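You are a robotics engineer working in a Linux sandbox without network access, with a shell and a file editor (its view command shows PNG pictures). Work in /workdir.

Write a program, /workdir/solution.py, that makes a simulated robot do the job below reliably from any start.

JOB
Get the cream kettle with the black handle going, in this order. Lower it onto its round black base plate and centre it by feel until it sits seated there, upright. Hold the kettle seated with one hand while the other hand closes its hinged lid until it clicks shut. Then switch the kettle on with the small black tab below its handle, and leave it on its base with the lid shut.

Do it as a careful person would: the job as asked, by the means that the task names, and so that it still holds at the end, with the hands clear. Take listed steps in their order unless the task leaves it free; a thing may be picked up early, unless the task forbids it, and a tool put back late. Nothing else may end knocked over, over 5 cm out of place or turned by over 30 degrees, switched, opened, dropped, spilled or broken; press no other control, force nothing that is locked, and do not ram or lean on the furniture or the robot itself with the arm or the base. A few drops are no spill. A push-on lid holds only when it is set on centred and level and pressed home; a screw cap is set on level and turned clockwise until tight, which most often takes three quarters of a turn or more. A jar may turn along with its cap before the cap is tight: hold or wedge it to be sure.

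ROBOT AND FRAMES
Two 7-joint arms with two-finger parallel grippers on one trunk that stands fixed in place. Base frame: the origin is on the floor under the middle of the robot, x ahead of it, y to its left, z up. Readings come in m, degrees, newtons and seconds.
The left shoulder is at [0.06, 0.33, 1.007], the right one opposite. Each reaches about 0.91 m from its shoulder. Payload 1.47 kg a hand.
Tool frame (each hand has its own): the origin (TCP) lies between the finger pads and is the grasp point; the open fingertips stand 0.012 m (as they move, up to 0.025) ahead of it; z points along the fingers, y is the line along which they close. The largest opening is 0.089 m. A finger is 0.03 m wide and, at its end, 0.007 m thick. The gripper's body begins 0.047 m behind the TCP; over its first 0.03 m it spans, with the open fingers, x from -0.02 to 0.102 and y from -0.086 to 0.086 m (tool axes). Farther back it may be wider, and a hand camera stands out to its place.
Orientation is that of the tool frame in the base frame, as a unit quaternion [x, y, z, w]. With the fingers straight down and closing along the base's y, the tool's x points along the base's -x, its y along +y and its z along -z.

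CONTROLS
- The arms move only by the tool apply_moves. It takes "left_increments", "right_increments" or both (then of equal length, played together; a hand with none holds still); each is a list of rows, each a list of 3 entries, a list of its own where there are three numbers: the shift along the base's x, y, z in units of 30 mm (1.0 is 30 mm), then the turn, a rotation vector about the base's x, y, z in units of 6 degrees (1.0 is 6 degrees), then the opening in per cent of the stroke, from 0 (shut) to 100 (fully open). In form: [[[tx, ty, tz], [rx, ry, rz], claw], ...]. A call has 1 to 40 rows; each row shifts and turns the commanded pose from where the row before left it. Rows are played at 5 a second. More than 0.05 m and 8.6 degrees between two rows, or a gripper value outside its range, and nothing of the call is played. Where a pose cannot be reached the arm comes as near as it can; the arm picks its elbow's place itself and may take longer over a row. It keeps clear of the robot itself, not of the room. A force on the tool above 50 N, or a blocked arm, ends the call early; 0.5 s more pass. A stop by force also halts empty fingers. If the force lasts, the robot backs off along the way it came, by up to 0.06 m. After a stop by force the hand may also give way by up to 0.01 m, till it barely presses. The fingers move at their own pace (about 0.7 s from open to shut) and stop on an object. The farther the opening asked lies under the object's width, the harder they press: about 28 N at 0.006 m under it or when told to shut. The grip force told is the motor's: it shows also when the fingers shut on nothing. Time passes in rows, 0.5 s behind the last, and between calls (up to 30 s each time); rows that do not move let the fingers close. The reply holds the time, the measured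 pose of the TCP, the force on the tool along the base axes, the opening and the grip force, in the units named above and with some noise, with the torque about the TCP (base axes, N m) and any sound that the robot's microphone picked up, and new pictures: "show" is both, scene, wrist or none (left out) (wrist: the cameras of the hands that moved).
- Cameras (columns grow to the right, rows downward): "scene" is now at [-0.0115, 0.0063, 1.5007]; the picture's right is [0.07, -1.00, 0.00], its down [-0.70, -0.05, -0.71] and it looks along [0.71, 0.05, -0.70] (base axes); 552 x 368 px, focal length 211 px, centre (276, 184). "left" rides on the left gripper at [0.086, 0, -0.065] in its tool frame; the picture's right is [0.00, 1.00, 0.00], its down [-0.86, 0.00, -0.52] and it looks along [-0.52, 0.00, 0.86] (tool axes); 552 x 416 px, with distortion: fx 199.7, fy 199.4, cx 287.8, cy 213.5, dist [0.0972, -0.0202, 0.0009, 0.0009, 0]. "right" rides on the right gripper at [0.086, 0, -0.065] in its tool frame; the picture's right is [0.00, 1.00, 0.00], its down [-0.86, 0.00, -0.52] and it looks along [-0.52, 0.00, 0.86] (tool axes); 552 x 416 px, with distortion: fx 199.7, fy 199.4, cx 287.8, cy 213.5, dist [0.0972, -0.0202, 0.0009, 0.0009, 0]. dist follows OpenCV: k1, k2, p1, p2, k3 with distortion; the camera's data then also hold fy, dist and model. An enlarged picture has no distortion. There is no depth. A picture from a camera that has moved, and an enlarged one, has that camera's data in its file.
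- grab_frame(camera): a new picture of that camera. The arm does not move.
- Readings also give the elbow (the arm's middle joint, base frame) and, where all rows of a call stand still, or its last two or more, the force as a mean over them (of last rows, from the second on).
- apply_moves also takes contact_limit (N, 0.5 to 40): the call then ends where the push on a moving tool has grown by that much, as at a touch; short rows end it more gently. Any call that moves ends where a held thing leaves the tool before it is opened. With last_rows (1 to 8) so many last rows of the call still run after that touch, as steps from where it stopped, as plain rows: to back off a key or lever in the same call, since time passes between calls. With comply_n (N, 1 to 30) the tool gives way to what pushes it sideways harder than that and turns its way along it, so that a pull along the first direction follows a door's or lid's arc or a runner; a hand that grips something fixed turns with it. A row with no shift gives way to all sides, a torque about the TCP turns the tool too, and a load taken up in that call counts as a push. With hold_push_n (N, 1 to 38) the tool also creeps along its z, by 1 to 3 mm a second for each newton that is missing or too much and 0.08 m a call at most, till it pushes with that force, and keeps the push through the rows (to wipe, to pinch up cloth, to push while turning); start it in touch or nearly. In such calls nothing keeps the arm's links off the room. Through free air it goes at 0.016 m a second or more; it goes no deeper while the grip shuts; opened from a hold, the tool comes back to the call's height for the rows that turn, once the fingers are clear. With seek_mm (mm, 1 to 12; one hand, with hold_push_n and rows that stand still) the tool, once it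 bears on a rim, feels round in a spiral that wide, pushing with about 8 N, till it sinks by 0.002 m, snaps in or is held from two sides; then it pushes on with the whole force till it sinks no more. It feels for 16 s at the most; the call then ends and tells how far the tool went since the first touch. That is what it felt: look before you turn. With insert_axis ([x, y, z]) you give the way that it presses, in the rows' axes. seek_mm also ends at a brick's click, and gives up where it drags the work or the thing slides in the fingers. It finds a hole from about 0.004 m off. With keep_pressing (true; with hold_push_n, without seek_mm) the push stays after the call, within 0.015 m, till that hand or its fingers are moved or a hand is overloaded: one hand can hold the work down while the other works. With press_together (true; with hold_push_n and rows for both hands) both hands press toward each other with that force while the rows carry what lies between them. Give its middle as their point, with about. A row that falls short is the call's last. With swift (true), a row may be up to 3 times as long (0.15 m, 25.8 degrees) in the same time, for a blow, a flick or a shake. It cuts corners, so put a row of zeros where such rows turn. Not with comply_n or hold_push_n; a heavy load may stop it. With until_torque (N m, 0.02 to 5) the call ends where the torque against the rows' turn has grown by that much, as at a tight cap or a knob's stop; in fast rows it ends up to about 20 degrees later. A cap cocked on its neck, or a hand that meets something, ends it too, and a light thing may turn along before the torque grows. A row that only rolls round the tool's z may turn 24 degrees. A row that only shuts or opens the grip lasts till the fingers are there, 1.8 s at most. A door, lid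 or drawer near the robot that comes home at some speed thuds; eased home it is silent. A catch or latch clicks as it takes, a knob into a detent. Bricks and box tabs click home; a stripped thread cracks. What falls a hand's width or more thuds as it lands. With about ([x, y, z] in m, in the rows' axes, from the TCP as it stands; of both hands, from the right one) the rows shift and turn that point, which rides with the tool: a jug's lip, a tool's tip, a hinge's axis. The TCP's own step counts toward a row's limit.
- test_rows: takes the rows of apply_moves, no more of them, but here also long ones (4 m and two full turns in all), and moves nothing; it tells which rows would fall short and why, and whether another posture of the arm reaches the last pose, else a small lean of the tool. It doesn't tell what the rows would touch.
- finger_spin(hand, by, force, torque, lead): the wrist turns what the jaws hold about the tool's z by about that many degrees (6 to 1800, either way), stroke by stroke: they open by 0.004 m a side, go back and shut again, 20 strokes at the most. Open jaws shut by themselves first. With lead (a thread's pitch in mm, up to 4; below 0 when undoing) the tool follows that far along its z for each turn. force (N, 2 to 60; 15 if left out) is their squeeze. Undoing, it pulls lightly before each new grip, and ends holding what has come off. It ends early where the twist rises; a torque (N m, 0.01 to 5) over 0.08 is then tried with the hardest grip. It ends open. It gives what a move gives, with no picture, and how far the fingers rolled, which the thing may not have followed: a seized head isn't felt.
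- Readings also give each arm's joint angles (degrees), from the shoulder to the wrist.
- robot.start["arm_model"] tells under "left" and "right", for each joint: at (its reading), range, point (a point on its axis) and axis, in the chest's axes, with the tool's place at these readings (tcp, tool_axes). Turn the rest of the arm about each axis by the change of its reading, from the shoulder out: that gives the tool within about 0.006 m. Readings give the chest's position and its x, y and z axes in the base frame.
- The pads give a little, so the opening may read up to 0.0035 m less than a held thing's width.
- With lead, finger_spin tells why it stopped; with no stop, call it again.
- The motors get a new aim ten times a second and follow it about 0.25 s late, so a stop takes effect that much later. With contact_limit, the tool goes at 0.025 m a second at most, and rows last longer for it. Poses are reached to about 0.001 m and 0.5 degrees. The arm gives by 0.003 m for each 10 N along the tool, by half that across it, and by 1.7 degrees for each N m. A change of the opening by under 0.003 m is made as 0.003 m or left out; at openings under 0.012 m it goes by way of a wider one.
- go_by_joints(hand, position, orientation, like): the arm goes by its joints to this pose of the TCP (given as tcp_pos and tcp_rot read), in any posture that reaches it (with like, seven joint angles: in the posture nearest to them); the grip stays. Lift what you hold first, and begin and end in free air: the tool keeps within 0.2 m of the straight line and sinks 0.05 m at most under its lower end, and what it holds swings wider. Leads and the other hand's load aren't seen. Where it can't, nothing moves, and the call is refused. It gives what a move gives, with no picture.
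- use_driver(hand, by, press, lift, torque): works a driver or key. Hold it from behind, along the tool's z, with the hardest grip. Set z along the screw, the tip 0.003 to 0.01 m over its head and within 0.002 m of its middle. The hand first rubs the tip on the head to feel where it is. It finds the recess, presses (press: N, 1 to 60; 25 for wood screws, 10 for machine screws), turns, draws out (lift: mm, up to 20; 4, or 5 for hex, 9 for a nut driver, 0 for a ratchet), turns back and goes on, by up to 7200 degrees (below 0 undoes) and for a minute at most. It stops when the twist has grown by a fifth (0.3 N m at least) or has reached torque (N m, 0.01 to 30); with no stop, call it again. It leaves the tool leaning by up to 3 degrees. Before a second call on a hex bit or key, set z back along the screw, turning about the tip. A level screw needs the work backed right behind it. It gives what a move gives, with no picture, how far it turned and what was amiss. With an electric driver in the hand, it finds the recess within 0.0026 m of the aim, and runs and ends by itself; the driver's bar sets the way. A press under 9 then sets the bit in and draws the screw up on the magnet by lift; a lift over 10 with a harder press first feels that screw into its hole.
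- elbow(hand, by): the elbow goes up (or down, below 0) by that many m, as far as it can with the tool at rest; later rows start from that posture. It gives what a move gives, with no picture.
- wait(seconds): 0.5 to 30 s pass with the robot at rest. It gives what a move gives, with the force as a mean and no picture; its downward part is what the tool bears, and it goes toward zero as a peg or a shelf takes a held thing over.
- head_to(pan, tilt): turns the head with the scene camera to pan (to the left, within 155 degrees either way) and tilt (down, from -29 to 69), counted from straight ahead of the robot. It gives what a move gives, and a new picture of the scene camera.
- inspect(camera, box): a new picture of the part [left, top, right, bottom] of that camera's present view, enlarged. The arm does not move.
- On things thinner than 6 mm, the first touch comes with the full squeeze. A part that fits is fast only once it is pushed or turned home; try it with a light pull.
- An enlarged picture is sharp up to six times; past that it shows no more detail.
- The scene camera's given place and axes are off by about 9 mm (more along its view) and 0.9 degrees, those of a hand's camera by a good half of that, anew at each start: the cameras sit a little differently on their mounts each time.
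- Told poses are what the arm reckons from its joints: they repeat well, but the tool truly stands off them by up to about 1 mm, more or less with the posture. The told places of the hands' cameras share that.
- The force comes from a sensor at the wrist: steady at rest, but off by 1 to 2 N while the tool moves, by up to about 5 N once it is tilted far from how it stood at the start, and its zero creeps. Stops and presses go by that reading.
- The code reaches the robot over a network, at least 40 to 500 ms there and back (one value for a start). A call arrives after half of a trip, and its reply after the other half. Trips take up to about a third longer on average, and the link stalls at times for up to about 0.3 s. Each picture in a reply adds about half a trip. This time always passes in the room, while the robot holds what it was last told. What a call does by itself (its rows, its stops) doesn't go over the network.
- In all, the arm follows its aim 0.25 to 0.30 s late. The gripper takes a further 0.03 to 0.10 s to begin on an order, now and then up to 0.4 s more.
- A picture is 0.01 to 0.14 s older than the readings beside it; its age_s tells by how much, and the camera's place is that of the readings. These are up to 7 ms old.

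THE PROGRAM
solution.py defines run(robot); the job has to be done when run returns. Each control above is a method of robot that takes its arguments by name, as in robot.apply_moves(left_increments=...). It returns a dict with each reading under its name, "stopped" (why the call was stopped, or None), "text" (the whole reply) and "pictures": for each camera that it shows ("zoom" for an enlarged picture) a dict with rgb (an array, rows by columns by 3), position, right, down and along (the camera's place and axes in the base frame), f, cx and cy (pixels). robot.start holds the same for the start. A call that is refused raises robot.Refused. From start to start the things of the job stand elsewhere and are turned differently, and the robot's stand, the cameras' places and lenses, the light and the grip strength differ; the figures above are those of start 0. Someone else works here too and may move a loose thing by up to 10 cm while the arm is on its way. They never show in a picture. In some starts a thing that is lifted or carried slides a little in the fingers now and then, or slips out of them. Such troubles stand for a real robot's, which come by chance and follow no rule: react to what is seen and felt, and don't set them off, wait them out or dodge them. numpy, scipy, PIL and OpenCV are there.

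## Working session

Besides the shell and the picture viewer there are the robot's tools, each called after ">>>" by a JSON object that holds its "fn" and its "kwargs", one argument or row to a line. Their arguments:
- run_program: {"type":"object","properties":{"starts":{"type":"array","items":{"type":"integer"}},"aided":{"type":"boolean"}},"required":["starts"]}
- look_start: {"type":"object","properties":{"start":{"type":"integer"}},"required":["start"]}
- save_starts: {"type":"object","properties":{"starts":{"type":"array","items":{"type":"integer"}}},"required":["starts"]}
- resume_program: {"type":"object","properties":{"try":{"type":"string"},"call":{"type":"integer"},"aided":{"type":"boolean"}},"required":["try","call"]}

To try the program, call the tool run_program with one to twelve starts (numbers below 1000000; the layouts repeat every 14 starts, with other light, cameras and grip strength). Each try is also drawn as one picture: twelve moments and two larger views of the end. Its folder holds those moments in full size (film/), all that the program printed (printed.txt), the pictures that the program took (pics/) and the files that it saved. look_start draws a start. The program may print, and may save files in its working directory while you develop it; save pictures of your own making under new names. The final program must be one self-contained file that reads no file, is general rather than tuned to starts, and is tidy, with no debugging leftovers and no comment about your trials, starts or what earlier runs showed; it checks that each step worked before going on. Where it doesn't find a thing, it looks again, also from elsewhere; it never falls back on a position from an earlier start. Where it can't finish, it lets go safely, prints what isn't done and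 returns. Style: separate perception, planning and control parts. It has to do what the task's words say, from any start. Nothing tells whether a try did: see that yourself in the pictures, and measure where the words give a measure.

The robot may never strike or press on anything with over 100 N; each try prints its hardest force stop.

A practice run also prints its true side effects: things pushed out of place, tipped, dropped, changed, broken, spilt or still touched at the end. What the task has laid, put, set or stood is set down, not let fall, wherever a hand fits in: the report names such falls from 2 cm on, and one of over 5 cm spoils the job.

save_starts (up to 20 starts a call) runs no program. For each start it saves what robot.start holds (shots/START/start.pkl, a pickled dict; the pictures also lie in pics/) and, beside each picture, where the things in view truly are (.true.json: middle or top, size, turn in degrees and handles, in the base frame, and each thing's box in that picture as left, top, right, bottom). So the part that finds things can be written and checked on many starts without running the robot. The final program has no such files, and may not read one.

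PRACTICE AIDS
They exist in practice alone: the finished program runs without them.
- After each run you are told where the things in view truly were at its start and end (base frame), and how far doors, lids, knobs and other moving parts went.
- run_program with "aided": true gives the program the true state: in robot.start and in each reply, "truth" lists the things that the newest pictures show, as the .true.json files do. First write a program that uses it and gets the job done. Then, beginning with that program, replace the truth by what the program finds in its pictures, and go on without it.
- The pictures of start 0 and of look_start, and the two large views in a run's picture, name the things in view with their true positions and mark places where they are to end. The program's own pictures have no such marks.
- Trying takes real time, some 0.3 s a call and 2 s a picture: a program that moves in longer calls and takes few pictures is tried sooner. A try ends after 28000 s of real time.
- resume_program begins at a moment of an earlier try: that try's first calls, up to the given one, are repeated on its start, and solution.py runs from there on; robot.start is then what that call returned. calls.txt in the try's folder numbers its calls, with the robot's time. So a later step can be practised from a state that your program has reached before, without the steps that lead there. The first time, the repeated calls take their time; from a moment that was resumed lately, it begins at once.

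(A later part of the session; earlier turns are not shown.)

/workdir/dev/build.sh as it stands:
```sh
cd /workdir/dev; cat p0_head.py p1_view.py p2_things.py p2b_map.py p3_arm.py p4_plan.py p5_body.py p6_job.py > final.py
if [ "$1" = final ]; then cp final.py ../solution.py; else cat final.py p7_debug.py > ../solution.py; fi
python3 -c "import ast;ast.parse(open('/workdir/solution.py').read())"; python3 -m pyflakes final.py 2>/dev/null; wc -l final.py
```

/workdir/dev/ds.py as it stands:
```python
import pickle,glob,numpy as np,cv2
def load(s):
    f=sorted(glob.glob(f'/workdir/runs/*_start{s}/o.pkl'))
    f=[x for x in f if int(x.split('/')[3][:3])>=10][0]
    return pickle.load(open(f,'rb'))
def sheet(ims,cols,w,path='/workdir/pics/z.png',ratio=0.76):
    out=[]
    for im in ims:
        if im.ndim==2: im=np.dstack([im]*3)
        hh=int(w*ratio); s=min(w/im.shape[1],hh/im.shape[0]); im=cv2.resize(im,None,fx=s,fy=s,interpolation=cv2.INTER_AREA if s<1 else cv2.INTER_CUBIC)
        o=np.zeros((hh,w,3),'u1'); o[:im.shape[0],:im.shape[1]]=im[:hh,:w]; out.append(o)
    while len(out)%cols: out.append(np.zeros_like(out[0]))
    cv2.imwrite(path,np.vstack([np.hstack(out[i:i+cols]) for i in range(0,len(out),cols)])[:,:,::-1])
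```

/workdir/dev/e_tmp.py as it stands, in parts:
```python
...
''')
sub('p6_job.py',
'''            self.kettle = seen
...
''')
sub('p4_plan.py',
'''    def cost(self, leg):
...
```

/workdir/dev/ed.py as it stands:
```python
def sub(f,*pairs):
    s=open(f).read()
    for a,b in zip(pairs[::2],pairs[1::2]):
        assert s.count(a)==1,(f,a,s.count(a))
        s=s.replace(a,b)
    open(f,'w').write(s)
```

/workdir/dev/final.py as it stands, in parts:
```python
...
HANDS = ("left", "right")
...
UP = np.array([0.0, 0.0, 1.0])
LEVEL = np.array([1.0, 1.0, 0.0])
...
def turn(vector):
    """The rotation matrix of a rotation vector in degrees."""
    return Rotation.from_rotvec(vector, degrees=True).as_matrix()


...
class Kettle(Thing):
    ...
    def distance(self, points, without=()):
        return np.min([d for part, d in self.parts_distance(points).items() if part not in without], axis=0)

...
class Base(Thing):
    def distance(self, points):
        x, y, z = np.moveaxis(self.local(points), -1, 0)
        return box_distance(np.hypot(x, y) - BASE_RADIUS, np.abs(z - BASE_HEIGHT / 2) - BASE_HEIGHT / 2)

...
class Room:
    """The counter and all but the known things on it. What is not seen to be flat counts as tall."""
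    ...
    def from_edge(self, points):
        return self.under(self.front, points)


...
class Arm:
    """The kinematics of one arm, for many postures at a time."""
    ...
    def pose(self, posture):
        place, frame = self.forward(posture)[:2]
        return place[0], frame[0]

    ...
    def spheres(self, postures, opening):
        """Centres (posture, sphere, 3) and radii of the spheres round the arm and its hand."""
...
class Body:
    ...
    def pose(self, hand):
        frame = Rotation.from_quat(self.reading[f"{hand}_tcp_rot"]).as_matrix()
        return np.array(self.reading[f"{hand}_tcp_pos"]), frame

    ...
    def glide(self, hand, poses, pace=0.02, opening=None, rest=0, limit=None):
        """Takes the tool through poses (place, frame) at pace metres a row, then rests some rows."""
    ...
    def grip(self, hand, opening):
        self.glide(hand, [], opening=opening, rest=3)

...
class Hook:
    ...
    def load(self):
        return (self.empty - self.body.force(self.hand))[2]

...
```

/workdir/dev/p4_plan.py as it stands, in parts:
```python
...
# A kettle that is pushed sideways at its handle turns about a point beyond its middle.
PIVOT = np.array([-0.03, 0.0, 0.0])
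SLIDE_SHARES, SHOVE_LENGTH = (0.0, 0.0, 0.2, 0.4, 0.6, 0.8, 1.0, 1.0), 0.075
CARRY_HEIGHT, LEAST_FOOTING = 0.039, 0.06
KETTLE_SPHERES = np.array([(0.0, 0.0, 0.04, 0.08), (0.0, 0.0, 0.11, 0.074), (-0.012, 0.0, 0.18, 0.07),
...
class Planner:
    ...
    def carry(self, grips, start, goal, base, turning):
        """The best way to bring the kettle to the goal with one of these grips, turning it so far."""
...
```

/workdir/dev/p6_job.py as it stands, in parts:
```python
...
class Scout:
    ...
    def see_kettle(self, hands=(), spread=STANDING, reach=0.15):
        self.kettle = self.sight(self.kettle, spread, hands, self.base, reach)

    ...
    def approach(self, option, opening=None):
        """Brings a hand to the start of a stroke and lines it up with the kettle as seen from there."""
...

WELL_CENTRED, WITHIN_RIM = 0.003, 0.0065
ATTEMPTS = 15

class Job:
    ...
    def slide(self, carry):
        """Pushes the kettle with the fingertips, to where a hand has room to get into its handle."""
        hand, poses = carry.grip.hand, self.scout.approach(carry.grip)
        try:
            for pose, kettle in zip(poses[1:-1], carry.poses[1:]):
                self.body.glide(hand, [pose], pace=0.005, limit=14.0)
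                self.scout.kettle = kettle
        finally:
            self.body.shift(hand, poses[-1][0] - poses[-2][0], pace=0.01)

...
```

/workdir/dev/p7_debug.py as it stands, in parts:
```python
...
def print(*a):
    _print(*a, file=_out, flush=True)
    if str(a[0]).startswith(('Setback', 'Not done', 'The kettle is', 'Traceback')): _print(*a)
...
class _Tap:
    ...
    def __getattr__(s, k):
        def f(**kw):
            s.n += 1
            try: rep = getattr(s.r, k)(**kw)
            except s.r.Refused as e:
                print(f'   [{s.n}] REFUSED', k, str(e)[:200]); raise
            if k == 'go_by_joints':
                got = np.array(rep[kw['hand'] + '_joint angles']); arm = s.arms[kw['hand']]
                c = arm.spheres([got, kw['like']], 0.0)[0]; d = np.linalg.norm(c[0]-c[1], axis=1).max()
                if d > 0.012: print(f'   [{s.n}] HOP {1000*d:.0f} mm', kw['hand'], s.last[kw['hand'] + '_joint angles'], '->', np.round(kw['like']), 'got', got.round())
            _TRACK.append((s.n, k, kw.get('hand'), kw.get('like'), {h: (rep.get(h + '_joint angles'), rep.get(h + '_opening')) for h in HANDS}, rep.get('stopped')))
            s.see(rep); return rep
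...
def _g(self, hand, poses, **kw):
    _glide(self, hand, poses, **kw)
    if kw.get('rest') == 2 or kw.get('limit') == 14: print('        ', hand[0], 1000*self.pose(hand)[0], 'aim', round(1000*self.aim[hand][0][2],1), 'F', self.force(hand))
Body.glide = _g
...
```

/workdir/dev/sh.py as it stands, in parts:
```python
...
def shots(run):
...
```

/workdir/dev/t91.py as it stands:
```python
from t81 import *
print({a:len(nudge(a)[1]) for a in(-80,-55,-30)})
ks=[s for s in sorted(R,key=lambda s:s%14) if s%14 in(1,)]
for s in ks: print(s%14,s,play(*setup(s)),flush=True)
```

```bash
cd /workdir/dev; grep -n "" ../runs/038_start57/log.txt | sed -n '18,75p' | cut -c1-220; cat > t93.py <<'E'
from dl import *
D=pickle.load(open('/workdir/runs/038_start57/shots.pkl','rb')); arms={a:Arm(D['start'],a) for a in HANDS}
room=Room.__new__(Room); room.__dict__.update(D['rooms'][0][1])
print('edge',room.from_edge(np.array([[.538,-.149,0],[.5025,-.17,0],[.4674,-.1386,0],[.531,-.166,0]])))
K=Kettle(np.array([.5025,-.1712,.86]),turn(UP*-97.6))
for n,k,h,like,q,st in D['track']:
    if 144<=n<=151 and q['left'][0]:
        p,f=arms['left'].pose(np.array(q['left'][0])); c,r=arms['left'].spheres(np.array(q['left'][0]),0.04); c=c[0]
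        print(n,k,(1000*p).round(),'z',f[:,2],'x',f[:,0],q['left'],'low',round(1000*((c[:,2]-r).min()-.86)),(c[:,2]-r).argmin(), 'room',round(1000*(room.distance(c)-r)[2:].min()))
E
export OMP_NUM_THREADS=1 OPENBLAS_NUM_THREADS=1; python3 t93.py; ls ../runs/038_start57/pics | grep png | tr '\n' ' ' | cut -c1-1500
```

```text
18:[74 t132] see_kettle  K [ 503.  -170.4  859.6] yaw -97.7 tilt 0.2 B [ 625.1 -511.2  859.6] sup K175/0.85 
19:[74 t132] next_carry right lifts True m 10 -> [ 480.  -360.   860.5] 140 
20:[74 t132] go left [   0.  -35.    0.   75.    0.  110. -135.] off 1 
21:[74 t132] go left [   0.  -35.    0.   75.    0.  110. -135.] off 1 
22:   [85] REFUSED go_by_joints it found no way there; nothing moved
23:Setback: the right arm refused a way.
24:[85 t156] go left [   0.  -35.    0.   75.    0.  110. -135.] off 1 
25:[92 t166] go right [   0.  -35.    0.   75.    0.  110. -135.] off 1 
26:[92 t166] go left [   0.  -35.    0.   75.    0.  110. -135.] off 1 
27:[94 t167] see_kettle  K [ 502.1 -170.8  860.3] yaw -97.8 tilt 0.3 B [ 625.1 -511.2  859.6] sup K137/0.88 
28:[96 t169] see_base  K [ 502.1 -170.8  860.3] yaw -97.8 tilt 0.3 B [ 624.9 -512.9  858.9] sup B71/0.99 
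29:[96 t169] next_carry right lifts True m 10 -> [ 480.  -360.   860.5] 140 (30s)
30:[96 t169] go left [   0.  -35.    0.   75.    0.  110. -135.] off 1 
31:[96 t169] go left [   0.  -35.    0.   75.    0.  110. -135.] off 1 
32:[105 t209] check_in_place right [ 274.4 -408.4 1179.6] K [ 502.1 -170.8  860.3] yaw -97.8 tilt 0.3 B [ 624.9 -512.9  858.9] sup K97/0.94 
33:[113 t217] check_in_place right [ 393.  -326.7 1042.1] K [ 502.1 -170.8  860.3] yaw -97.8 tilt 0.3 B [ 624.9 -512.9  858.9] sup K118/0.88 
34:   [116] REFUSED go_by_joints it found no way there; nothing moved
35:Setback: the right arm refused a way.
36:[116 t220] go left [   0.  -35.    0.   75.    0.  110. -135.] off 1 
37:[123 t230] go right [   0.  -35.    0.   75.    0.  110. -135.] off 1 
38:[123 t230] go left [   0.  -35.    0.   75.    0.  110. -135.] off 1 
39:[125 t232] see_kettle  K [ 502.  -170.7  860.5] yaw -97.7 tilt 0.3 B [ 624.9 -512.9  858.9] sup K137/0.88 
40:[127 t233] see_base  K [ 502.  -170.7  860.5] yaw -97.7 tilt 0.3 B [ 624.8 -513.   858.9] sup B70/0.97 
41:[127 t233] next_carry left lifts False m 23 -> [ 571.3 -142.2  860.5] -98 (30s)
42:[127 t233] go right [   0.  -35.    0.   75.    0.  110. -135.] off 1 
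43:[127 t233] go right [   0.  -35.    0.   75.    0.  110. -135.] off 1 
44:   [131] HOP 12 mm left [35.6, -13.7, 4.7, 86.5, -20.0, 86.5, -120.6] -> [  54.   -3.    6.   92.  -30.   75. -113.] got [  43.   -3.   17.   92.  -29.   74. -113.]
45:[135 t272] check_in_place left [ 409.   -69.4 1197.9] K [ 502.  -170.7  860.5] yaw -97.7 tilt 0.3 B [ 624.8 -513.   858.9] sup K232/0.86 
46:   [136] HOP 14 mm left [43.0, -3.3, 17.1, 92.5, -29.4, 74.2, -113.4] -> [  59.   -1.    7.   93.  -32.   72. -112.] got [  45.   -1.   20.   93.  -32.   72. -112.]
47:   [137] HOP 14 mm left [45.2, -0.6, 19.8, 93.3, -32.2, 72.2, -111.5] -> [  60.    3.    6.   98.  -35.   66. -105.] got [  46.    4.   21.   97.  -36.   67. -105.]
48:[140 t278] check_in_place left [ 390.4 -131.3 1119.4] K [ 502.  -170.7  860.5] yaw -97.7 tilt 0.3 B [ 624.8 -513.   858.9] sup K196/0.92 
49:[144 t281] see_kettle  K [ 502.5 -171.2  859.8] yaw -97.6 tilt 0.3 B [ 624.8 -513.   858.9] sup K96/0.83 
50:         l [ 405.9 -166.3  951.6] aim 951.2 F [ 0.1 -0.4  0.3]
51:         l [ 414.6 -163.   953. ] aim 951.2 F [-6.5 -0.9  2. ]
52:         l [ 427.3 -159.4  954.5] aim 951.2 F [-6.8 -1.5  3.1]
53:   [149] STOP stopped in row 3 (left hand): the force on the tool changed by as much as was asked; the commanded pose now lies on the row's line, as far along as the tool got
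54:[150 t292] slide TROUBLE the left hand was stopped in row 3 (left hand): the force on the tool changed by as much as was asked
55:Setback: the left hand was stopped in row 3 (left hand): the force on the tool changed by as much as was asked.
56:[154 t298] go left [   0.  -35.    0.   75.    0.  110. -135.] off 1 
57:[154 t298] go right [   0.  -35.    0.   75.    0.  110. -135.] off 1 
58:[154 t298] go left [   0.  -35.    0.   75.    0.  110. -135.] off 1 
59:[156 t299] see_kettle  K [ 530.8 -165.4  860.9] yaw -101.2 tilt 0.6 B [ 624.8 -513.   859.8] sup K135/0.88 
60:[158 t301] see_base  K [ 530.8 -165.4  860.9] yaw -101.2 tilt 0.6 B [ 624.9 -513.1  858.9] sup B71/0.99 
61:[158 t301] next_carry right lifts False m 25 -> [ 516.8 -158.6  860.9] -131 (28s)
62:[158 t301] go left [   0.  -35.    0.   75.    0.  110. -135.] off 1 
63:[158 t301] go left [   0.  -35.    0.   75.    0.  110. -135.] off 1 
64:[165 t336] check_in_place right [ 404.8 -385.5 1148.6] K [ 530.8 -165.4  860.9] yaw -101.2 tilt 0.6 B [ 624.9 -513.1  858.9] sup K165/0.80 
65:[169 t339] check_in_place right [ 481.3 -353.9 1089.5] K [ 530.8 -165.4  860.9] yaw -101.2 tilt 0.6 B [ 624.9 -513.1  858.9] sup K171/0.79 
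66:[173 t342] see_kettle  K [ 531.  -166.3  860.9] yaw -101.2 tilt 0.5 B [ 624.9 -513.1  858.9] sup K168/0.85 
67:         r [ 528.9 -310.2  993.5] aim 993.0 F [ 0.9  0.3 -0.2]
68:         r [ 514.6 -308.7  994.3] aim 993.0 F [ 2.3 -2.9  1.8]
69:         r [ 498.7 -303.7  994.2] aim 993.0 F [ 2.  -3.9  0.9]
70:         r [ 484.4 -296.6  993.7] aim 993.0 F [ 1.3 -4.4  1.3]
71:         r [ 470.7 -288.5  993.8] aim 993.0 F [ 1.2 -5.   0.7]
72:         r [ 457.4 -278.   993.8] aim 993.0 F [ 0.6 -3.4  0.1]
73:[181 t356] slide F [-0.1  0.   0.2] 
74:[184 t358] see_kettle  K [ 511.6 -158.9  860.4] yaw -128.6 tilt 0.1 B [ 624.9 -513.1  860.9] sup K142/0.83 
75:[184 t358] next_carry right lifts True m 22 -> [ 625.1 -511.2  876.5] 104 
edge [0.08 0.06 0.02 0.08]
145 apply_moves [ 377. -165.  993.] z [ 0.57 -0.03 -0.82] x [-0.82  0.03 -0.58] ([60.5, 11.4, 7.0, 106.5, -42.1, 53.5, -92.1], 0.04) low -53 0 room 298
146 apply_moves [ 406. -166.  952.] z [ 0.57 -0.03 -0.82] x [-0.82  0.03 -0.57] ([58.6, 16.3, 5.5, 106.6, -45.0, 48.0, -90.5], 0.04) low -53 0 room 269
147 apply_moves [ 415. -163.  954.] z [ 0.57 -0.04 -0.82] x [-0.82  0.04 -0.57] ([57.5, 16.2, 5.4, 106.6, -44.7, 46.9, -92.0], 0.0403) low -53 0 room 260
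148 apply_moves [ 428. -159.  955.] z [ 0.57 -0.04 -0.82] x [-0.82  0.04 -0.57] ([56.2, 16.3, 5.0, 106.5, -44.6, 45.5, -93.6], 0.0403) low -53 0 room 247
149 apply_moves [ 436. -156.  955.] z [ 0.57 -0.05 -0.82] x [-0.82  0.05 -0.57] ([55.2, 16.3, 4.9, 106.7, -44.5, 44.3, -94.8], 0.04) low -53 0 room 239
150 apply_moves [ 407. -155.  997.] z [ 0.57 -0.05 -0.82] x [-0.82  0.05 -0.58] ([56.5, 11.1, 7.0, 106.9, -41.7, 49.9, -96.3], 0.04) low -53 0 room 268
151 go_by_joints [ 414. -118. 1129.] z [ 0.58 -0.05 -0.82] x [-0.81  0.05 -0.58] ([53.9, 1.8, 8.2, 98.4, -33.3, 63.1, -110.5], 0.04) low -53 0 room 261
000_left.png 000_right.png 000_scene.png 011_scene.png 017_left.png 023_left.png 028_left.png 037_right.png 043_right.png 048_right.png 062_scene.png 063_right.png 064_zoom.png 065_zoom.png 067_scene.png 068_right.png 069_zoom.png 070_zoom.png 075_scene.png 076_right.png 077_zoom.png 088_scene.png 089_right.png 090_zoom.png 112_scene.png 113_zoom.png 114_scene.png 115_zoom.png 123_scene.png 124_right.png 125_zoom.png 131_scene.png 132_right.png 133_zoom.png 145_scene.png 146_zoom.png 147_scene.png 148_zoom.png 154_scene.png 155_left.png 156_zoom.png 157_zoom.png 160_scene.png 161_left.png 162_zoom.png 164_scene.png 165_left.png 166_zoom.png 178_scene.png 179_zoom.png 180_scene.png 181_zoom.png 187_scene.png 188_right.png 189_zoom.png 191_scene.png 192_right.png 193_zoom.png 195_scene.png 196_right.png 197_zoom.png 206_scene.png 207_right.png 208_zoom.png 217_scene.png 218_right.png 219_zoom.png 225_scene.png 226_right.png 227_zoom.png 246_scene.png 247_left.png 248_right.png 249_zoom.png 250_zoom.png 261_scene.png 262_left.png 263_right.png 264_zoom.png 265_zoom.png 284_scene.png 285_left.png 286_zoom.png 287_zoom.png 289_scene.png 290_left.png 291_zoom.png 293_scene.png 294_left.png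 295_zoom.png 337_scene.png 338_right.png 339_zoom.png 340_zoom.png 342_scene.png 343_right.png 344_zoom.png 345_zoom.png 347_scene.png 348_right.png 349_zoom.png 381_scene.png 382_zoom.png 
```

```bash
cd /workdir/dev; python3 - <<'E'
from ed import sub
sub('p4_plan.py','PIVOT = np.array([-0.03, 0.0, 0.0])','PIVOT = np.array([-0.043, 0.0, 0.0])')
sub('p6_job.py',
'''        """Pushes the kettle with the fingertips, to where a hand has room to get into its handle."""
        hand, poses = carry.grip.hand, self.scout.approach(carry.grip)
        try:
            for pose, kettle in zip(poses[1:-1], carry.poses[1:]):
                self.body.glide(hand, [pose], pace=0.005, limit=14.0)
                self.scout.kettle = kettle
        finally:
''','''        """Pushes the kettle to where a hand has room to get into its handle; stops where it strays."""
        scout, hand = self.scout, carry.grip.hand
        poses, stray = scout.approach(carry.grip), 0.0
        try:
            for pose, planned in zip(poses[1:-1], carry.poses[1:]):
                self.body.glide(hand, [pose], pace=0.005, limit=12.0)
                scout.kettle = replace(planned, place=planned.place + stray)
                with suppress(Trouble):
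                    scout.see_kettle([hand], reach=0.06)
                stray = (scout.kettle.place - planned.place) * LEVEL
                if np.linalg.norm(stray) > MOST_STRAY:
                    break
        finally:
''',
'WELL_CENTRED, WITHIN_RIM = 0.003, 0.0065\n','WELL_CENTRED, WITHIN_RIM, MOST_STRAY = 0.003, 0.0065, 0.016\n')
sub('p7_debug.py',"kw.get('limit') == 14","kw.get('limit') == 12")
E
export OMP_NUM_THREADS=1 OPENBLAS_NUM_THREADS=1; timeout 575 python3 t91.py
```

```text
{-80: 28, -55: 38, -30: 45}
1 113 r-nudge[[0.8, -0.3, -0.5], [-0.5, 0.2, -0.9]] m20 y-98 e59 | r-carry m10 y140 e59 | r-carry m22 y104 e185 || sw [24, 19, 19] lid [25, 25] (152s)
1 1009 r-nudge[[0.8, -0.3, -0.5], [-0.5, 0.2, -0.9]] m16 y-98 e59 | r-carry m9 y-160 e59 | r-carry m22 y104 e100 || sw [24, 19, 19] lid [25, 25] (78s)
1 5237 r-nudge[[0.8, -0.3, -0.5], [-0.5, 0.2, -0.9]] m18 y-98 e59 | l-shove m22 y-98 e59 | r-carry m25 y-160 e89 | r-carry m18 y104 e101 || sw [25, 19, 19] lid [25, 25] (96s)
1 777785 r-nudge[[0.8, -0.3, -0.5], [-0.5, 0.2, -0.9]] m16 y-98 e59 | r-carry m9 y140 e59 | r-carry m22 y104 e185 || sw [24, 19, 19] lid [25, 25] (126s)
```

```bash
cd /workdir/dev; sed -i 's/CARRY_HEIGHT, LEAST_FOOTING = 0.039, 0.06/CARRY_HEIGHT, LEAST_FOOTING = 0.039, 0.055/' p4_plan.py; bash build.sh
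```

```text
1980 final.py
```

>>> {"fn": "run_program", "kwargs": {
  "starts": [1009,71,85,99,17]
}}

```text
start 1009: the program ran to its end; ended at 621 s after 420 calls; force stops 0; side effects: none; picture: runs/039_start1009/film.png
truly, at the start (base frame, m): kettle middle [0.56, -0.17, 0.958], turned -43.0 degrees; kettle base top [0.622, -0.51, 0.877], turned 54.0 degrees; kettle lid middle [0.577, -0.185, 1.116], turned to 82.0 degrees (shut 0.0, open 82.0); kettle switch middle [0.512, -0.257, 0.882], turned to 0.0 degrees (shut 0.0, open 14.0)
truly, at the end (base frame, m): kettle middle [0.614, -0.48, 0.974], turned 103.0 degrees; kettle lid middle [0.62, -0.507, 1.075], turned to -0.0 degrees (shut 0.0, open 82.0); kettle switch middle [0.702, -0.436, 0.889], turned to 14.0 degrees (shut 0.0, open 14.0)
truly, parts that move: kettle lid turns from 0 (shut) to 82 (open) degrees: 82 at the start, -0 to 82 on the way, -0 at the end; kettle switch turns from 0 (shut) to 14 (open) degrees: 0 at the start, 0 to 14 on the way, 14 at the end; microwave power dial turns from 0 (shut) to 180 (open) degrees: 180 at the start, 180 to 180 on the way, 180 at the end; microwave timer dial turns from 0 (shut) to 300 (open) degrees: 0 at the start, 0 to 0 on the way, 0 at the end; coffee machine lid turns from 0 (shut) to 100 (open) degrees: -0 at the start, -0 to -0 on the way, -0 at the end; microwave door turns from 0 (shut) to 100 (open) degrees: 0 at the start, 0 to 0 on the way, 0 at the end; microwave turntable turns from 0 (shut) to 90 (open) degrees: 0 at the start, 0 to 0 on the way, 0 at the end; coffee machine switch turns from -7 (shut) to 7 (open) degrees: -7 at the start, -7 to -7 on the way, -7 at the end
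Setback: the right arm refused a way.
Setback: the right arm refused a way.
Setback: the left hand was stopped in row 3 (left hand): the force on the tool changed by as much as was asked.
The kettle is on its base, shut and switched on.

start 71: the program ran to its end; ended at 703 s after 377 calls; force stops 0; side effects: none; picture: runs/039_start71/film.png
truly, at the start (base frame, m): kettle middle [0.56, -0.17, 0.958], turned -43.0 degrees; kettle base top [0.622, -0.51, 0.877], turned 54.0 degrees; kettle lid middle [0.577, -0.185, 1.116], turned to 82.0 degrees (shut 0.0, open 82.0); kettle switch middle [0.512, -0.257, 0.882], turned to 0.0 degrees (shut 0.0, open 14.0); microwave power dial middle [0.733, -0.059, 1.054], turned to 180.0 degrees (shut 0.0, open 180.0)
truly, at the end (base frame, m): kettle middle [0.616, -0.483, 0.974], turned 102.0 degrees; kettle lid middle [0.622, -0.51, 1.075], turned to -0.0 degrees (shut 0.0, open 82.0); kettle switch middle [0.704, -0.439, 0.889], turned to 14.0 degrees (shut 0.0, open 14.0)
truly, parts that move: kettle lid turns from 0 (shut) to 82 (open) degrees: 82 at the start, -0 to 82 on the way, -0 at the end; kettle switch turns from 0 (shut) to 14 (open) degrees: 0 at the start, 0 to 14 on the way, 14 at the end; microwave power dial turns from 0 (shut) to 180 (open) degrees: 180 at the start, 180 to 180 on the way, 180 at the end; microwave timer dial turns from 0 (shut) to 300 (open) degrees: 0 at the start, 0 to 0 on the way, 0 at the end; coffee machine lid turns from 0 (shut) to 100 (open) degrees: -0 at the start, -0 to -0 on the way, -0 at the end; microwave door turns from 0 (shut) to 100 (open) degrees: 0 at the start, 0 to 0 on the way, 0 at the end; microwave turntable turns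 from 0 (shut) to 90 (open) degrees: 0 at the start, 0 to 0 on the way, 0 at the end; coffee machine switch turns from -7 (shut) to 7 (open) degrees: -7 at the start, -7 to -7 on the way, -7 at the end
Setback: the right arm refused a way.
Setback: the right arm refused a way.
Setback: the left hand was stopped in row 3 (left hand): the force on the tool changed by as much as was asked.
The kettle is on its base, shut and switched on.

start 85: the program ran to its end; ended at 590 s after 370 calls; force stops 0; side effects: none; picture: runs/039_start85/film.png
truly, at the start (base frame, m): kettle middle [0.56, -0.17, 0.958], turned -43.0 degrees; kettle base top [0.622, -0.51, 0.877], turned 54.0 degrees; kettle lid middle [0.577, -0.185, 1.116], turned to 82.0 degrees (shut 0.0, open 82.0); kettle switch middle [0.512, -0.257, 0.882], turned to 0.0 degrees (shut 0.0, open 14.0); microwave power dial middle [0.733, -0.059, 1.054], turned to 180.0 degrees (shut 0.0, open 180.0); coffee machine lid middle [0.451, -0.691, 1.166], turned to -0.0 degrees (shut 0.0, open 100.0); microwave timer dial middle [0.733, -0.059, 0.957], turned to 0.0 degrees (shut 0.0, open 300.0)
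truly, at the end (base frame, m): kettle middle [0.616, -0.481, 0.974], turned 103.0 degrees; kettle lid middle [0.621, -0.508, 1.075], turned to -0.0 degrees (shut 0.0, open 82.0); kettle switch middle [0.704, -0.436, 0.889], turned to 14.0 degrees (shut 0.0, open 14.0)
truly, parts that move: kettle lid turns from 0 (shut) to 82 (open) degrees: 82 at the start, -0 to 82 on the way, -0 at the end; kettle switch turns from 0 (shut) to 14 (open) degrees: 0 at the start, 0 to 14 on the way, 14 at the end; microwave power dial turns from 0 (shut) to 180 (open) degrees: 180 at the start, 180 to 180 on the way, 180 at the end; coffee machine lid turns from 0 (shut) to 100 (open) degrees: -0 at the start, -0 to -0 on the way, -0 at the end; microwave timer dial turns from 0 (shut) to 300 (open) degrees: 0 at the start, 0 to 0 on the way, 0 at the end; microwave door turns from 0 (shut) to 100 (open) degrees: 0 at the start, 0 to 0 on the way, 0 at the end; microwave turntable turns from 0 (shut) to 90 (open) degrees: 0 at the start, 0 to 0 on the way, 0 at the end; coffee machine switch turns from -7 (shut) to 7 (open) degrees: -7 at the start, -7 to -7 on the way, -7 at the end
Setback: the right arm refused a way.
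Setback: the left hand was stopped in row 3 (left hand): the force on the tool changed by as much as was asked.
The kettle is on its base, shut and switched on.

start 99: the program ran to its end; ended at 718 s after 390 calls; force stops 0; side effects: none; picture: runs/039_start99/film.png
truly, at the start (base frame, m): kettle middle [0.56, -0.17, 0.958], turned -43.0 degrees; kettle base top [0.622, -0.511, 0.877], turned 54.0 degrees; kettle lid middle [0.577, -0.185, 1.116], turned to 82.0 degrees (shut 0.0, open 82.0); kettle switch middle [0.512, -0.257, 0.882], turned to 0.0 degrees (shut 0.0, open 14.0); microwave power dial middle [0.733, -0.059, 1.054], turned to 180.0 degrees (shut 0.0, open 180.0); microwave timer dial middle [0.733, -0.059, 0.957], turned to 0.0 degrees (shut 0.0, open 300.0)
truly, at the end (base frame, m): kettle middle [0.613, -0.482, 0.974], turned 100.0 degrees; kettle lid middle [0.617, -0.51, 1.075], turned to -0.0 degrees (shut 0.0, open 82.0); kettle switch middle [0.703, -0.443, 0.889], turned to 14.0 degrees (shut 0.0, open 14.0)
truly, parts that move: kettle lid turns from 0 (shut) to 82 (open) degrees: 82 at the start, -0 to 82 on the way, -0 at the end; kettle switch turns from 0 (shut) to 14 (open) degrees: 0 at the start, 0 to 14 on the way, 14 at the end; microwave power dial turns from 0 (shut) to 180 (open) degrees: 180 at the start, 180 to 180 on the way, 180 at the end; microwave timer dial turns from 0 (shut) to 300 (open) degrees: 0 at the start, 0 to 0 on the way, 0 at the end; coffee machine lid turns from 0 (shut) to 100 (open) degrees: -0 at the start, -0 to -0 on the way, -0 at the end; microwave door turns from 0 (shut) to 100 (open) degrees: 0 at the start, 0 to 0 on the way, 0 at the end; microwave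 turntable turns from 0 (shut) to 90 (open) degrees: 0 at the start, 0 to 0 on the way, 0 at the end; coffee machine switch turns from -7 (shut) to 7 (open) degrees: -7 at the start, -7 to -7 on the way, -7 at the end
Setback: the right arm has no free way.
The kettle is on its base, shut and switched on.

start 17: the program ran to its end; ended at 704 s after 370 calls; force stops 0; side effects: none; picture: runs/039_start17/film.png
truly, at the start (base frame, m): kettle middle [0.484, -0.044, 0.958], turned 6.0 degrees; kettle base top [0.666, 0.26, 0.877], turned 102.0 degrees; kettle lid middle [0.506, -0.041, 1.116], turned to 82.0 degrees (shut 0.0, open 82.0); kettle switch middle [0.519, -0.137, 0.882], turned to 0.0 degrees (shut 0.0, open 14.0); microwave power dial middle [0.511, 0.426, 1.054], turned to 180.0 degrees (shut 0.0, open 180.0)
truly, at the end (base frame, m): kettle middle [0.646, 0.235, 0.974], turned -127.0 degrees; kettle lid middle [0.663, 0.257, 1.075], turned to -0.0 degrees (shut 0.0, open 82.0); kettle switch middle [0.555, 0.274, 0.889], turned to 14.0 degrees (shut 0.0, open 14.0); microwave power dial middle [0.511, 0.426, 1.054], turned to 180.0 degrees (shut 0.0, open 180.0)
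truly, parts that move: kettle lid turns from 0 (shut) to 82 (open) degrees: 82 at the start, 0 to 82 on the way, -0 at the end; kettle switch turns from 0 (shut) to 14 (open) degrees: 0 at the start, 0 to 14 on the way, 14 at the end; microwave power dial turns from 0 (shut) to 180 (open) degrees: 180 at the start, 180 to 180 on the way, 180 at the end; coffee machine lid turns from 0 (shut) to 100 (open) degrees: -0 at the start, -0 to -0 on the way, -0 at the end; microwave timer dial turns from 0 (shut) to 300 (open) degrees: 0 at the start, 0 to 0 on the way, 0 at the end; coffee machine switch turns from -7 (shut) to 7 (open) degrees: -7 at the start, -7 to -7 on the way, -7 at the end; microwave door turns from 0 (shut) to 100 (open) degrees: 0 at the start, 0 to 0 on the way, 0 at the end
The kettle is on its base, shut and switched on.
```

```bash
cd /workdir/runs; for s in 1009 71 85 99 17; do echo == $s; awk '/next_carry/{p=($0~/lifts False/); print; next} /Setback|REFUSED|STOP/{print; next} p&&/see_kettle|^         [lr]/{print}' 039_start$s/log.txt | sed 's/ B \[.*sup/ sup/' | cut -c1-130 | awk '/^         [lr]/{f=$0; sub(/.*F /,"F",f); next} {print $0, f; f=""}'; done
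```

```text
== 1009
[41 t59] next_carry right lifts False m 15 -> [ 500.8 -163.7  854.3] -98 (83s) 
[58 t105] see_kettle  K [ 537.9 -149.4  856.1] yaw -43.6 tilt 0.2 sup K165/0.86  
[63 t110] see_kettle  K [ 535.3 -150.2  856.2] yaw -46.2 tilt 0.1 sup K165/0.90  F[3.6 0.2 1.7]
[67 t114] see_kettle  K [ 528.5 -156.1  856.2] yaw -56.8 tilt 0.1 sup K157/0.80  F[3.1 1.1 0. ]
[71 t117] see_kettle  K [ 521.6 -161.9  856.3] yaw -68.3 tilt 0.1 sup K164/0.81  F[ 3.2 -0.2  1.4]
[75 t120] see_kettle  K [ 515.1 -167.9  856.3] yaw -79.7 tilt 0.1 sup K166/0.82  F[ 3.2 -0.2  0.9]
[79 t124] see_kettle  K [ 508.1 -173.5  856.3] yaw -91.5 tilt 0.1 sup K172/0.85  F[ 3.6 -0.9  1. ]
[83 t127] see_kettle  K [ 499.1 -175.8  856.3] yaw -102.9 tilt 0.1 sup K159/0.79  F[ 1.9 -2.8  1.5]
[87 t130] see_kettle  K [ 499.  -175.6  856.8] yaw -102.8 tilt 0.2 sup K177/0.88  
[87 t130] next_carry right lifts True m 9 -> [630.  -90.  855.9] -160  
   [98] REFUSED go_by_joints it found no way there; nothing moved 
Setback: the right arm refused a way. 
[108 t156] next_carry right lifts True m 10 -> [630.  -90.  855.9] -160 (38s) 
   [124] REFUSED go_by_joints it found no way there; nothing moved 
Setback: the right arm refused a way. 
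[133 t210] next_carry left lifts False m 17 -> [ 435.5 -219.9  857.3] -105 (46s) 
[148 t253] see_kettle  K [ 496.6 -177.   857.7] yaw -105.1 tilt 0.7 sup K150/0.88  
[153 t258] see_kettle  K [ 496.5 -177.7  857.4] yaw -105.4 tilt 0.2 sup K135/0.86  F[ 0.7  0.5 -0.3]
[157 t261] see_kettle  K [ 493.3 -179.2  858.2] yaw -104.8 tilt 0.2 sup K133/0.85  F[4.5 5.  0.6]
[161 t263] see_kettle  K [ 483.7 -188.7  857.8] yaw -103.5 tilt 0.2 sup K137/0.88  F[4.8 5.9 2.3]
[165 t266] see_kettle  K [ 473.4 -198.   857.9] yaw -102.1 tilt 0.1 sup K136/0.87  F[4.9 5.5 2.8]
   [166] STOP stopped in row 3 (left hand): the force on the tool changed by as much as was asked; the commanded pose now lies on  
Setback: the left hand was stopped in row 3 (left hand): the force on the tool changed by as much as was asked. 
[173 t277] see_kettle  K [ 465.9 -206.2  859. ] yaw -100.6 tilt 1.4 sup K143/0.93  
[175 t278] next_carry left lifts False m 24 -> [ 536.6 -181.3  859. ] -101 (29s) 
[193 t323] see_kettle  K [ 468.4 -206.5  858.3] yaw -100.3 tilt 1.3 sup K91/0.80  
[198 t329] see_kettle  K [ 466.1 -206.1  858.3] yaw -100.6 tilt 0.2 sup K107/0.84  F[ 0.1  0.2 -0.5]
[202 t332] see_kettle  K [ 473.2 -206.2  857.7] yaw -103.2 tilt 0.2 sup K99/0.82  F[-6.5  1.9  2.6]
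[206 t334] see_kettle  K [ 485.4 -205.5  857.8] yaw -104.9 tilt 0.2 sup K93/0.81  F[-7.2 -0.7  3.1]
[210 t337] see_kettle  K [ 500.2 -203.3  858. ] yaw -106.4 tilt 0.2 sup K97/0.83  F[-6.6 -1.   2.8]
[214 t340] see_kettle  K [ 514.9 -201.6  857.6] yaw -108.7 tilt 0.0 sup K94/0.83  F[-7.7 -0.4  4. ]
[218 t343] see_kettle  K [ 516.3 -201.1  857.1] yaw -109.2 tilt 0.1 sup K90/0.90  
[218 t343] next_carry right lifts False m 25 -> [ 497.9 -188.5  857.1] -139 (6s) 
[239 t366] see_kettle  K [ 511.9 -201.1  858.4] yaw -109.3 tilt 0.1 sup K167/0.84  
[244 t371] see_kettle  K [ 510.8 -201.   859.2] yaw -110.6 tilt 0.1 sup K141/0.82  F[ 2.6 -2.1  0.7]
[248 t374] see_kettle  K [ 505.2 -201.3  859.4] yaw -117.0 tilt 0.1 sup K134/0.78  F[ 1.6 -3.  -0.3]
[252 t377] see_kettle  K [ 500.8 -199.5  859.6] yaw -122.6 tilt 0.1 sup K125/0.75 K111/0.74  F[ 1.6 -4.9  1.4]
[256 t380] see_kettle  K [ 496.6 -197.4  859.5] yaw -129.0 tilt 0.1 sup K130/0.79  F[ 1.3 -4.2 -0.2]
[260 t383] see_kettle  K [ 492.6 -194.1  859.5] yaw -134.8 tilt 0.0 sup K128/0.81  F[ 0.6 -4.3  0.3]
[264 t386] see_kettle  K [ 488.9 -190.5  859.9] yaw -140.8 tilt 0.0 sup K126/0.81  F[-0.2 -4.5 -0.4]
[268 t388] see_kettle  K [ 489.3 -190.8  859.5] yaw -140.9 tilt 0.1 sup K130/0.77  
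[268 t388] next_carry right lifts True m 19 -> [ 623.  -512.7  871.9] 104  
== 71
[41 t70] next_carry right lifts False m 12 -> [ 501.7 -162.2  856.5] -98 (69s) 
[59 t125] see_kettle  K [ 538.9 -148.5  857. ] yaw -43.3 tilt 0.2 sup K162/0.86  
[64 t132] see_kettle  K [ 536.4 -148.7  857.1] yaw -45.4 tilt 0.2 sup K166/0.91  F[ 4.9 -0.2  1.8]
[68 t137] see_kettle  K [ 531.2 -154.7  857.1] yaw -56.5 tilt 0.2 sup K166/0.86  F[3.3 0.8 1.4]
[72 t142] see_kettle  K [ 525.  -161.4  857. ] yaw -68.4 tilt 0.1 sup K171/0.84  F[ 3.5 -0.5  1.2]
[76 t146] see_kettle  K [ 518.5 -167.3  857.1] yaw -80.2 tilt 0.1 sup K169/0.83  F[ 3.6 -0.2  0.9]
[80 t151] see_kettle  K [ 511.6 -173.   857. ] yaw -91.8 tilt 0.2 sup K167/0.82  F[ 3.4 -1.2  0.5]
[84 t156] see_kettle  K [ 502.5 -174.6  856.8] yaw -102.8 tilt 0.2 sup K169/0.84  F[ 2.7 -2.4  0.8]
[88 t161] see_kettle  K [ 502.6 -174.5  857.2] yaw -102.8 tilt 0.3 sup K182/0.90  
[88 t161] next_carry right lifts True m 12 -> [ 480.  -360.   857.8] 140  
   [97] REFUSED go_by_joints it found no way there; nothing moved 
Setback: the right arm refused a way. 
[107 t198] next_carry right lifts True m 12 -> [ 480.  -360.   857.8] 140 (26s) 
   [123] REFUSED go_by_joints it found no way there; nothing moved 
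Setback: the right arm refused a way. 
[133 t258] next_carry left lifts False m 22 -> [ 562.6 -128.3  857.2] -102 (38s) 
[150 t307] see_kettle  K [ 502.8 -174.1  857.9] yaw -102.3 tilt 0.5 sup K77/0.89  
[155 t314] see_kettle  K [ 502.5 -175.2  857.5] yaw -102.9 tilt 0.0 sup K71/0.83  F[-0.1 -0.3 -0.3]
[159 t318] see_kettle  K [ 507.  -172.7  857.1] yaw -103.6 tilt 0.0 sup K70/0.84  F[-6.  -2.7  0.7]
[163 t322] see_kettle  K [ 518.7 -166.1  857.4] yaw -105.3 tilt 0.0 sup K56/0.77  F[-6.5 -3.6  2.4]
   [164] STOP stopped in row 3 (left hand): the force on the tool changed by as much as was asked; the commanded pose now lies on  
Setback: the left hand was stopped in row 3 (left hand): the force on the tool changed by as much as was asked. 
[172 t338] see_kettle  K [ 528.6 -159.1  858.4] yaw -106.5 tilt 0.3 sup K124/0.86  
[174 t341] next_carry right lifts False m 25 -> [ 509.6 -147.5  858.4] -137 (34s) 
[190 t387] see_kettle  K [ 528.3 -158.7  859.3] yaw -106.7 tilt 0.3 sup K157/0.81  
[195 t394] see_kettle  K [ 527.7 -158.8  859.6] yaw -107.5 tilt 0.1 sup K146/0.86  F[ 3.  -1.9  1.9]
[199 t398] see_kettle  K [ 523.2 -159.4  859.5] yaw -113.3 tilt 0.1 sup K135/0.82  F[ 2.8 -3.9  1.7]
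[203 t402] see_kettle  K [ 518.4 -157.7  859.5] yaw -119.4 tilt 0.1 sup K128/0.79  F[ 2.  -4.5  1.1]
[207 t407] see_kettle  K [ 514.  -154.9  859.8] yaw -125.2 tilt 0.0 sup K136/0.84  F[ 1.  -5.4  1.5]
[211 t411] see_kettle  K [ 510.5 -151.9  859.7] yaw -131.1 tilt 0.0 sup K131/0.81  F[ 1.2 -4.9  1.7]
[215 t415] see_kettle  K [ 506.  -148.7  860.3] yaw -137.3 tilt 0.1 sup K125/0.78  F[ 0.9 -4.6  0.8]
[219 t420] see_kettle  K [ 505.7 -148.6  859.9] yaw -137.3 tilt 0.2 sup K135/0.81  
[219 t420] next_carry right lifts True m 21 -> [ 625.5 -510.9  873.8] 104  
== 85
[45 t67] next_carry right lifts False m 18 -> [ 500.3 -161.6  859. ] -98 (114s) 
[62 t114] see_kettle  K [ 537.9 -147.9  859.8] yaw -43.4 tilt 0.2 sup K165/0.87  
[67 t120] see_kettle  K [ 535.7 -149.   859.8] yaw -46.0 tilt 0.1 sup K164/0.90  F[3.  0.4 1.5]
[71 t124] see_kettle  K [ 528.8 -155.1  859.8] yaw -56.9 tilt 0.2 sup K163/0.84  F[ 3.4 -0.1  1.4]
[75 t128] see_kettle  K [ 521.6 -161.3  859.9] yaw -68.0 tilt 0.1 sup K173/0.86  F[2.9 0.1 1.6]
[79 t132] see_kettle  K [ 514.7 -167.3  859.8] yaw -79.7 tilt 0.1 sup K172/0.85  F[ 2.2 -0.8 -0.3]
[83 t136] see_kettle  K [ 506.3 -171.6  859.8] yaw -90.5 tilt 0.1 sup K171/0.85  F[ 1.9 -2.1 -0.2]
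[87 t140] see_kettle  K [ 496.7 -173.   859.8] yaw -101.4 tilt 0.1 sup K169/0.83  F[ 1.5 -1.2  0.1]
[91 t143] see_kettle  K [ 496.6 -172.9  860. ] yaw -101.5 tilt 0.2 sup K175/0.85  
[91 t143] next_carry right lifts True m 8 -> [ 600.  -120.   860.6] -140  
   [100] REFUSED go_by_joints it found no way there; nothing moved 
Setback: the right arm refused a way. 
[111 t177] next_carry left lifts False m 24 -> [ 568.1 -149.3  859.7] -101 (36s) 
[128 t222] see_kettle  K [ 497.4 -172.8  859.7] yaw -101.5 tilt 0.5 sup K95/0.83  
[133 t228] see_kettle  K [ 496.9 -173.5  859.5] yaw -101.6 tilt 0.2 sup K108/0.86  F[-0.2  0.   0.1]
[137 t231] see_kettle  K [ 503.6 -173.5  858.9] yaw -102.3 tilt 0.2 sup K108/0.87  F[-6.8 -0.6  1.8]
[141 t234] see_kettle  K [ 515.9 -172.   859.4] yaw -103.6 tilt 0.1 sup K110/0.87  F[-7.6 -0.9  4. ]
[145 t237] see_kettle  K [ 530.8 -170.6  859.2] yaw -105.5 tilt 0.1 sup K108/0.86  F[-7.2 -1.3  3. ]
   [146] STOP stopped in row 3 (left hand): the force on the tool changed by as much as was asked; the commanded pose now lies on  
Setback: the left hand was stopped in row 3 (left hand): the force on the tool changed by as much as was asked. 
[153 t250] see_kettle  K [ 540.5 -168.7  860.9] yaw -106.7 tilt 0.5 sup K125/0.85  
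[155 t252] next_carry right lifts True m 24 -> [ 600.  -120.   860.6] -140  
[205 t320] next_carry right lifts True m 24 -> [ 623.3 -509.2  876.6] 104  
== 99
[41 t73] next_carry right lifts True m 25 -> [ 450.  -270.   858.2] 20 (88s) 
[92 t189] next_carry right lifts True m 23 -> [ 450.  -270.   858.2] 80 (5s) 
Setback: the right arm has no free way. 
[104 t230] next_carry right lifts False m 25 -> [ 436.1 -252.4  859.9] 50 (102s) 
[121 t280] see_kettle  K [ 448.9 -270.9  859.8] yaw 19.5 tilt 0.3 sup K152/0.86  
[126 t288] see_kettle  K [ 448.4 -270.4  860.2] yaw 19.7 tilt 0.1 sup K126/0.83  F[ 0.2 -0.7  0.8]
[130 t293] see_kettle  K [ 448.1 -266.1  860.2] yaw 25.8 tilt 0.1 sup K129/0.84  F[ 2.6 -1.5  2.1]
[134 t297] see_kettle  K [ 445.4 -262.7  859.9] yaw 31.2 tilt 0.1 sup K131/0.83  F[ 3.3 -2.3  0.6]
[138 t301] see_kettle  K [ 443.  -258.6  859.9] yaw 37.4 tilt 0.1 sup K136/0.86  F[ 4.1 -1.9  1.7]
[142 t306] see_kettle  K [ 440.1 -254.8  860.1] yaw 43.1 tilt 0.1 sup K134/0.83  F[ 4.2 -2.3  1.9]
[146 t310] see_kettle  K [ 436.2 -251.5  860.1] yaw 49.3 tilt 0.1 sup K132/0.82  F[ 4.3 -1.3  2.2]
[150 t314] see_kettle  K [ 436.6 -251.6  859.6] yaw 49.2 tilt 0.2 sup K148/0.83  
[150 t314] next_carry left lifts True m 17 -> [630.  -90.  858.2] 140  
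[210 t416] next_carry right lifts True m 21 -> [ 624.1 -512.7  874.2] 104  
== 17
[44 t78] next_carry left lifts True m 25 -> [480.   90.  858.2] 60 (50s) 
[97 t202] next_carry right lifts True m 21 -> [570.   90.  858.2] 120  
[158 t315] next_carry left lifts True m 25 -> [480.   90.  858.2] 180  
[214 t418] next_carry left lifts True m 20 -> [668.7 260.  874.2] -128  
```

```bash
cd /workdir/dev; python3 - <<'E'
from ed import sub
sub('p7_debug.py',"print(f'   [{s.n}] REFUSED', k, str(e)[:200]); raise","print(f'   [{s.n}] REFUSED', k, str(e)[:200], kw.get('hand'), np.round(kw.get('like', 0)).tolist(), 'from', s.last.get(str(kw.get('hand')) + '_joint angles')); raise")
E
cat > t94.py <<'E'
from dl import *
for f in sorted(glob.glob('/workdir/runs/03[3-9]*/shots.pkl')):
    D=pickle.load(open(f,'rb')); arms={a:Arm(D['start'],a) for a in HANDS}; T=D['track']; ns=[t[0] for t in T]
    for i in range(1,len(T)):
        if ns[i]-ns[i-1]>1:
            print(f.split('/')[3],ns[i-1]+1)
            for t in T[max(0,i-3):i]:
                if t[1]=='go_by_joints':
                    q=np.array(t[4][t[2]][0]); p,fr=arms[t[2]].pose(q); print('    ',t[0],t[2],q.round(),(1000*p).round(),fr[:,2])
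E
export OMP_NUM_THREADS=1 OPENBLAS_NUM_THREADS=1; python3 t94.py; python3 -c "
import pickle
S=pickle.load(open('/workdir/runs/033_start1009/shots.pkl','rb'))['start']; print(S['arm_model']['right']['range'])"
```

```text
037_start113 79
     76 right [  -8.  -42.   18.  146.  -82.   77. -105.] [ 394. -477. 1225.] [ 0.28 -0.96  0.01]
     77 right [  -9.  -44.   28.  155. -101.   62. -101.] [ 452. -371. 1198.] [ 0.66 -0.71  0.24]
     78 right [ -11.  -48.   44.  171. -133.   35.  -97.] [ 441. -248. 1008.] [ 0.99 -0.13 -0.  ]
038_start57 85
     82 right [ -2. -24.  52. 156. -40.  74. -96.] [ 332. -292.  928.] [ 0.32 -0.84 -0.44]
     83 right [ -6. -29.  51. 161. -71.  65. -95.] [ 407. -297.  977.] [ 0.67 -0.72 -0.16]
     84 right [  -8.  -33.   49.  167. -102.   57.  -94.] [ 442. -274.  997.] [ 0.9  -0.44  0.02]
038_start57 116
     114 right [  8. -34.  40. 164. -71.  63. -84.] [ 400. -285.  995.] [ 0.73 -0.66 -0.19]
     115 right [  -1.  -36.   43.  169. -102.   56.  -90.] [ 436. -269. 1007.] [ 0.91 -0.42  0.02]
039_start1009 98
     95 right [ 23. -32.  39. 160. -42.  93. -87.] [ 285. -317.  995.] [ 0.36 -0.9  -0.25]
     96 right [ 14. -32.  41. 164. -68.  80. -92.] [ 370. -304. 1023.] [ 0.65 -0.76 -0.03]
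     97 right [  4. -34.  45. 169. -93.  65. -98.] [ 418. -274. 1019.] [ 0.86 -0.5   0.08]
039_start1009 124
     121 right [  14.  -37.   33.  156.  -57.   90. -102.] [ 342. -340. 1071.] [ 0.4  -0.9  -0.15]
     122 right [ 17. -38.  37. 166. -64.  88. -98.] [ 340. -351. 1045.] [ 0.51 -0.86  0.01]
     123 right [   5.  -37.   45.  169.  -88.   69. -101.] [ 407. -294. 1038.] [ 0.81 -0.57  0.13]
039_start71 97
     94 right [-13. -41.  27. 165. -55.  50. -48.] [ 384. -419.  971.] [ 0.36 -0.77 -0.52]
     95 right [ -9. -47.  36. 168. -85.  42. -78.] [ 427. -336. 1018.] [ 0.77 -0.62 -0.16]
     96 right [  -7.  -54.   46.  172. -113.   33. -111.] [ 422. -241. 1014.] [ 0.98 -0.22 -0.  ]
039_start71 123
     120 right [   7.  -38.   40.  153.  -50.   70. -118.] [ 381. -262. 1040.] [ 0.59 -0.73 -0.35]
     121 right [   5.  -40.   56.  170.  -58.   59. -115.] [ 359. -278.  952.] [ 0.74 -0.64 -0.19]
     122 right [  -3.  -38.   54.  171.  -89.   54. -107.] [ 407. -266.  977.] [ 0.89 -0.46 -0.02]
039_start85 100
     97 right [  -3.  -50.   14.  156.  -65.   48. -102.] [ 430. -390. 1119.] [ 0.63 -0.68 -0.36]
     98 right [  -1.  -51.   24.  164.  -88.   43. -108.] [ 439. -321. 1094.] [ 0.83 -0.55 -0.11]
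     99 right [   1.  -52.   36.  173. -117.   37. -115.] [ 421. -246. 1023.] [ 0.98 -0.2   0.  ]
[[-175.0, 175.0], [-116.0, 118.0], [-175.0, 175.0], [-3.0, 181.0], [-175.0, 175.0], [-95.0, 178.0], [-175.0, 175.0]]
```

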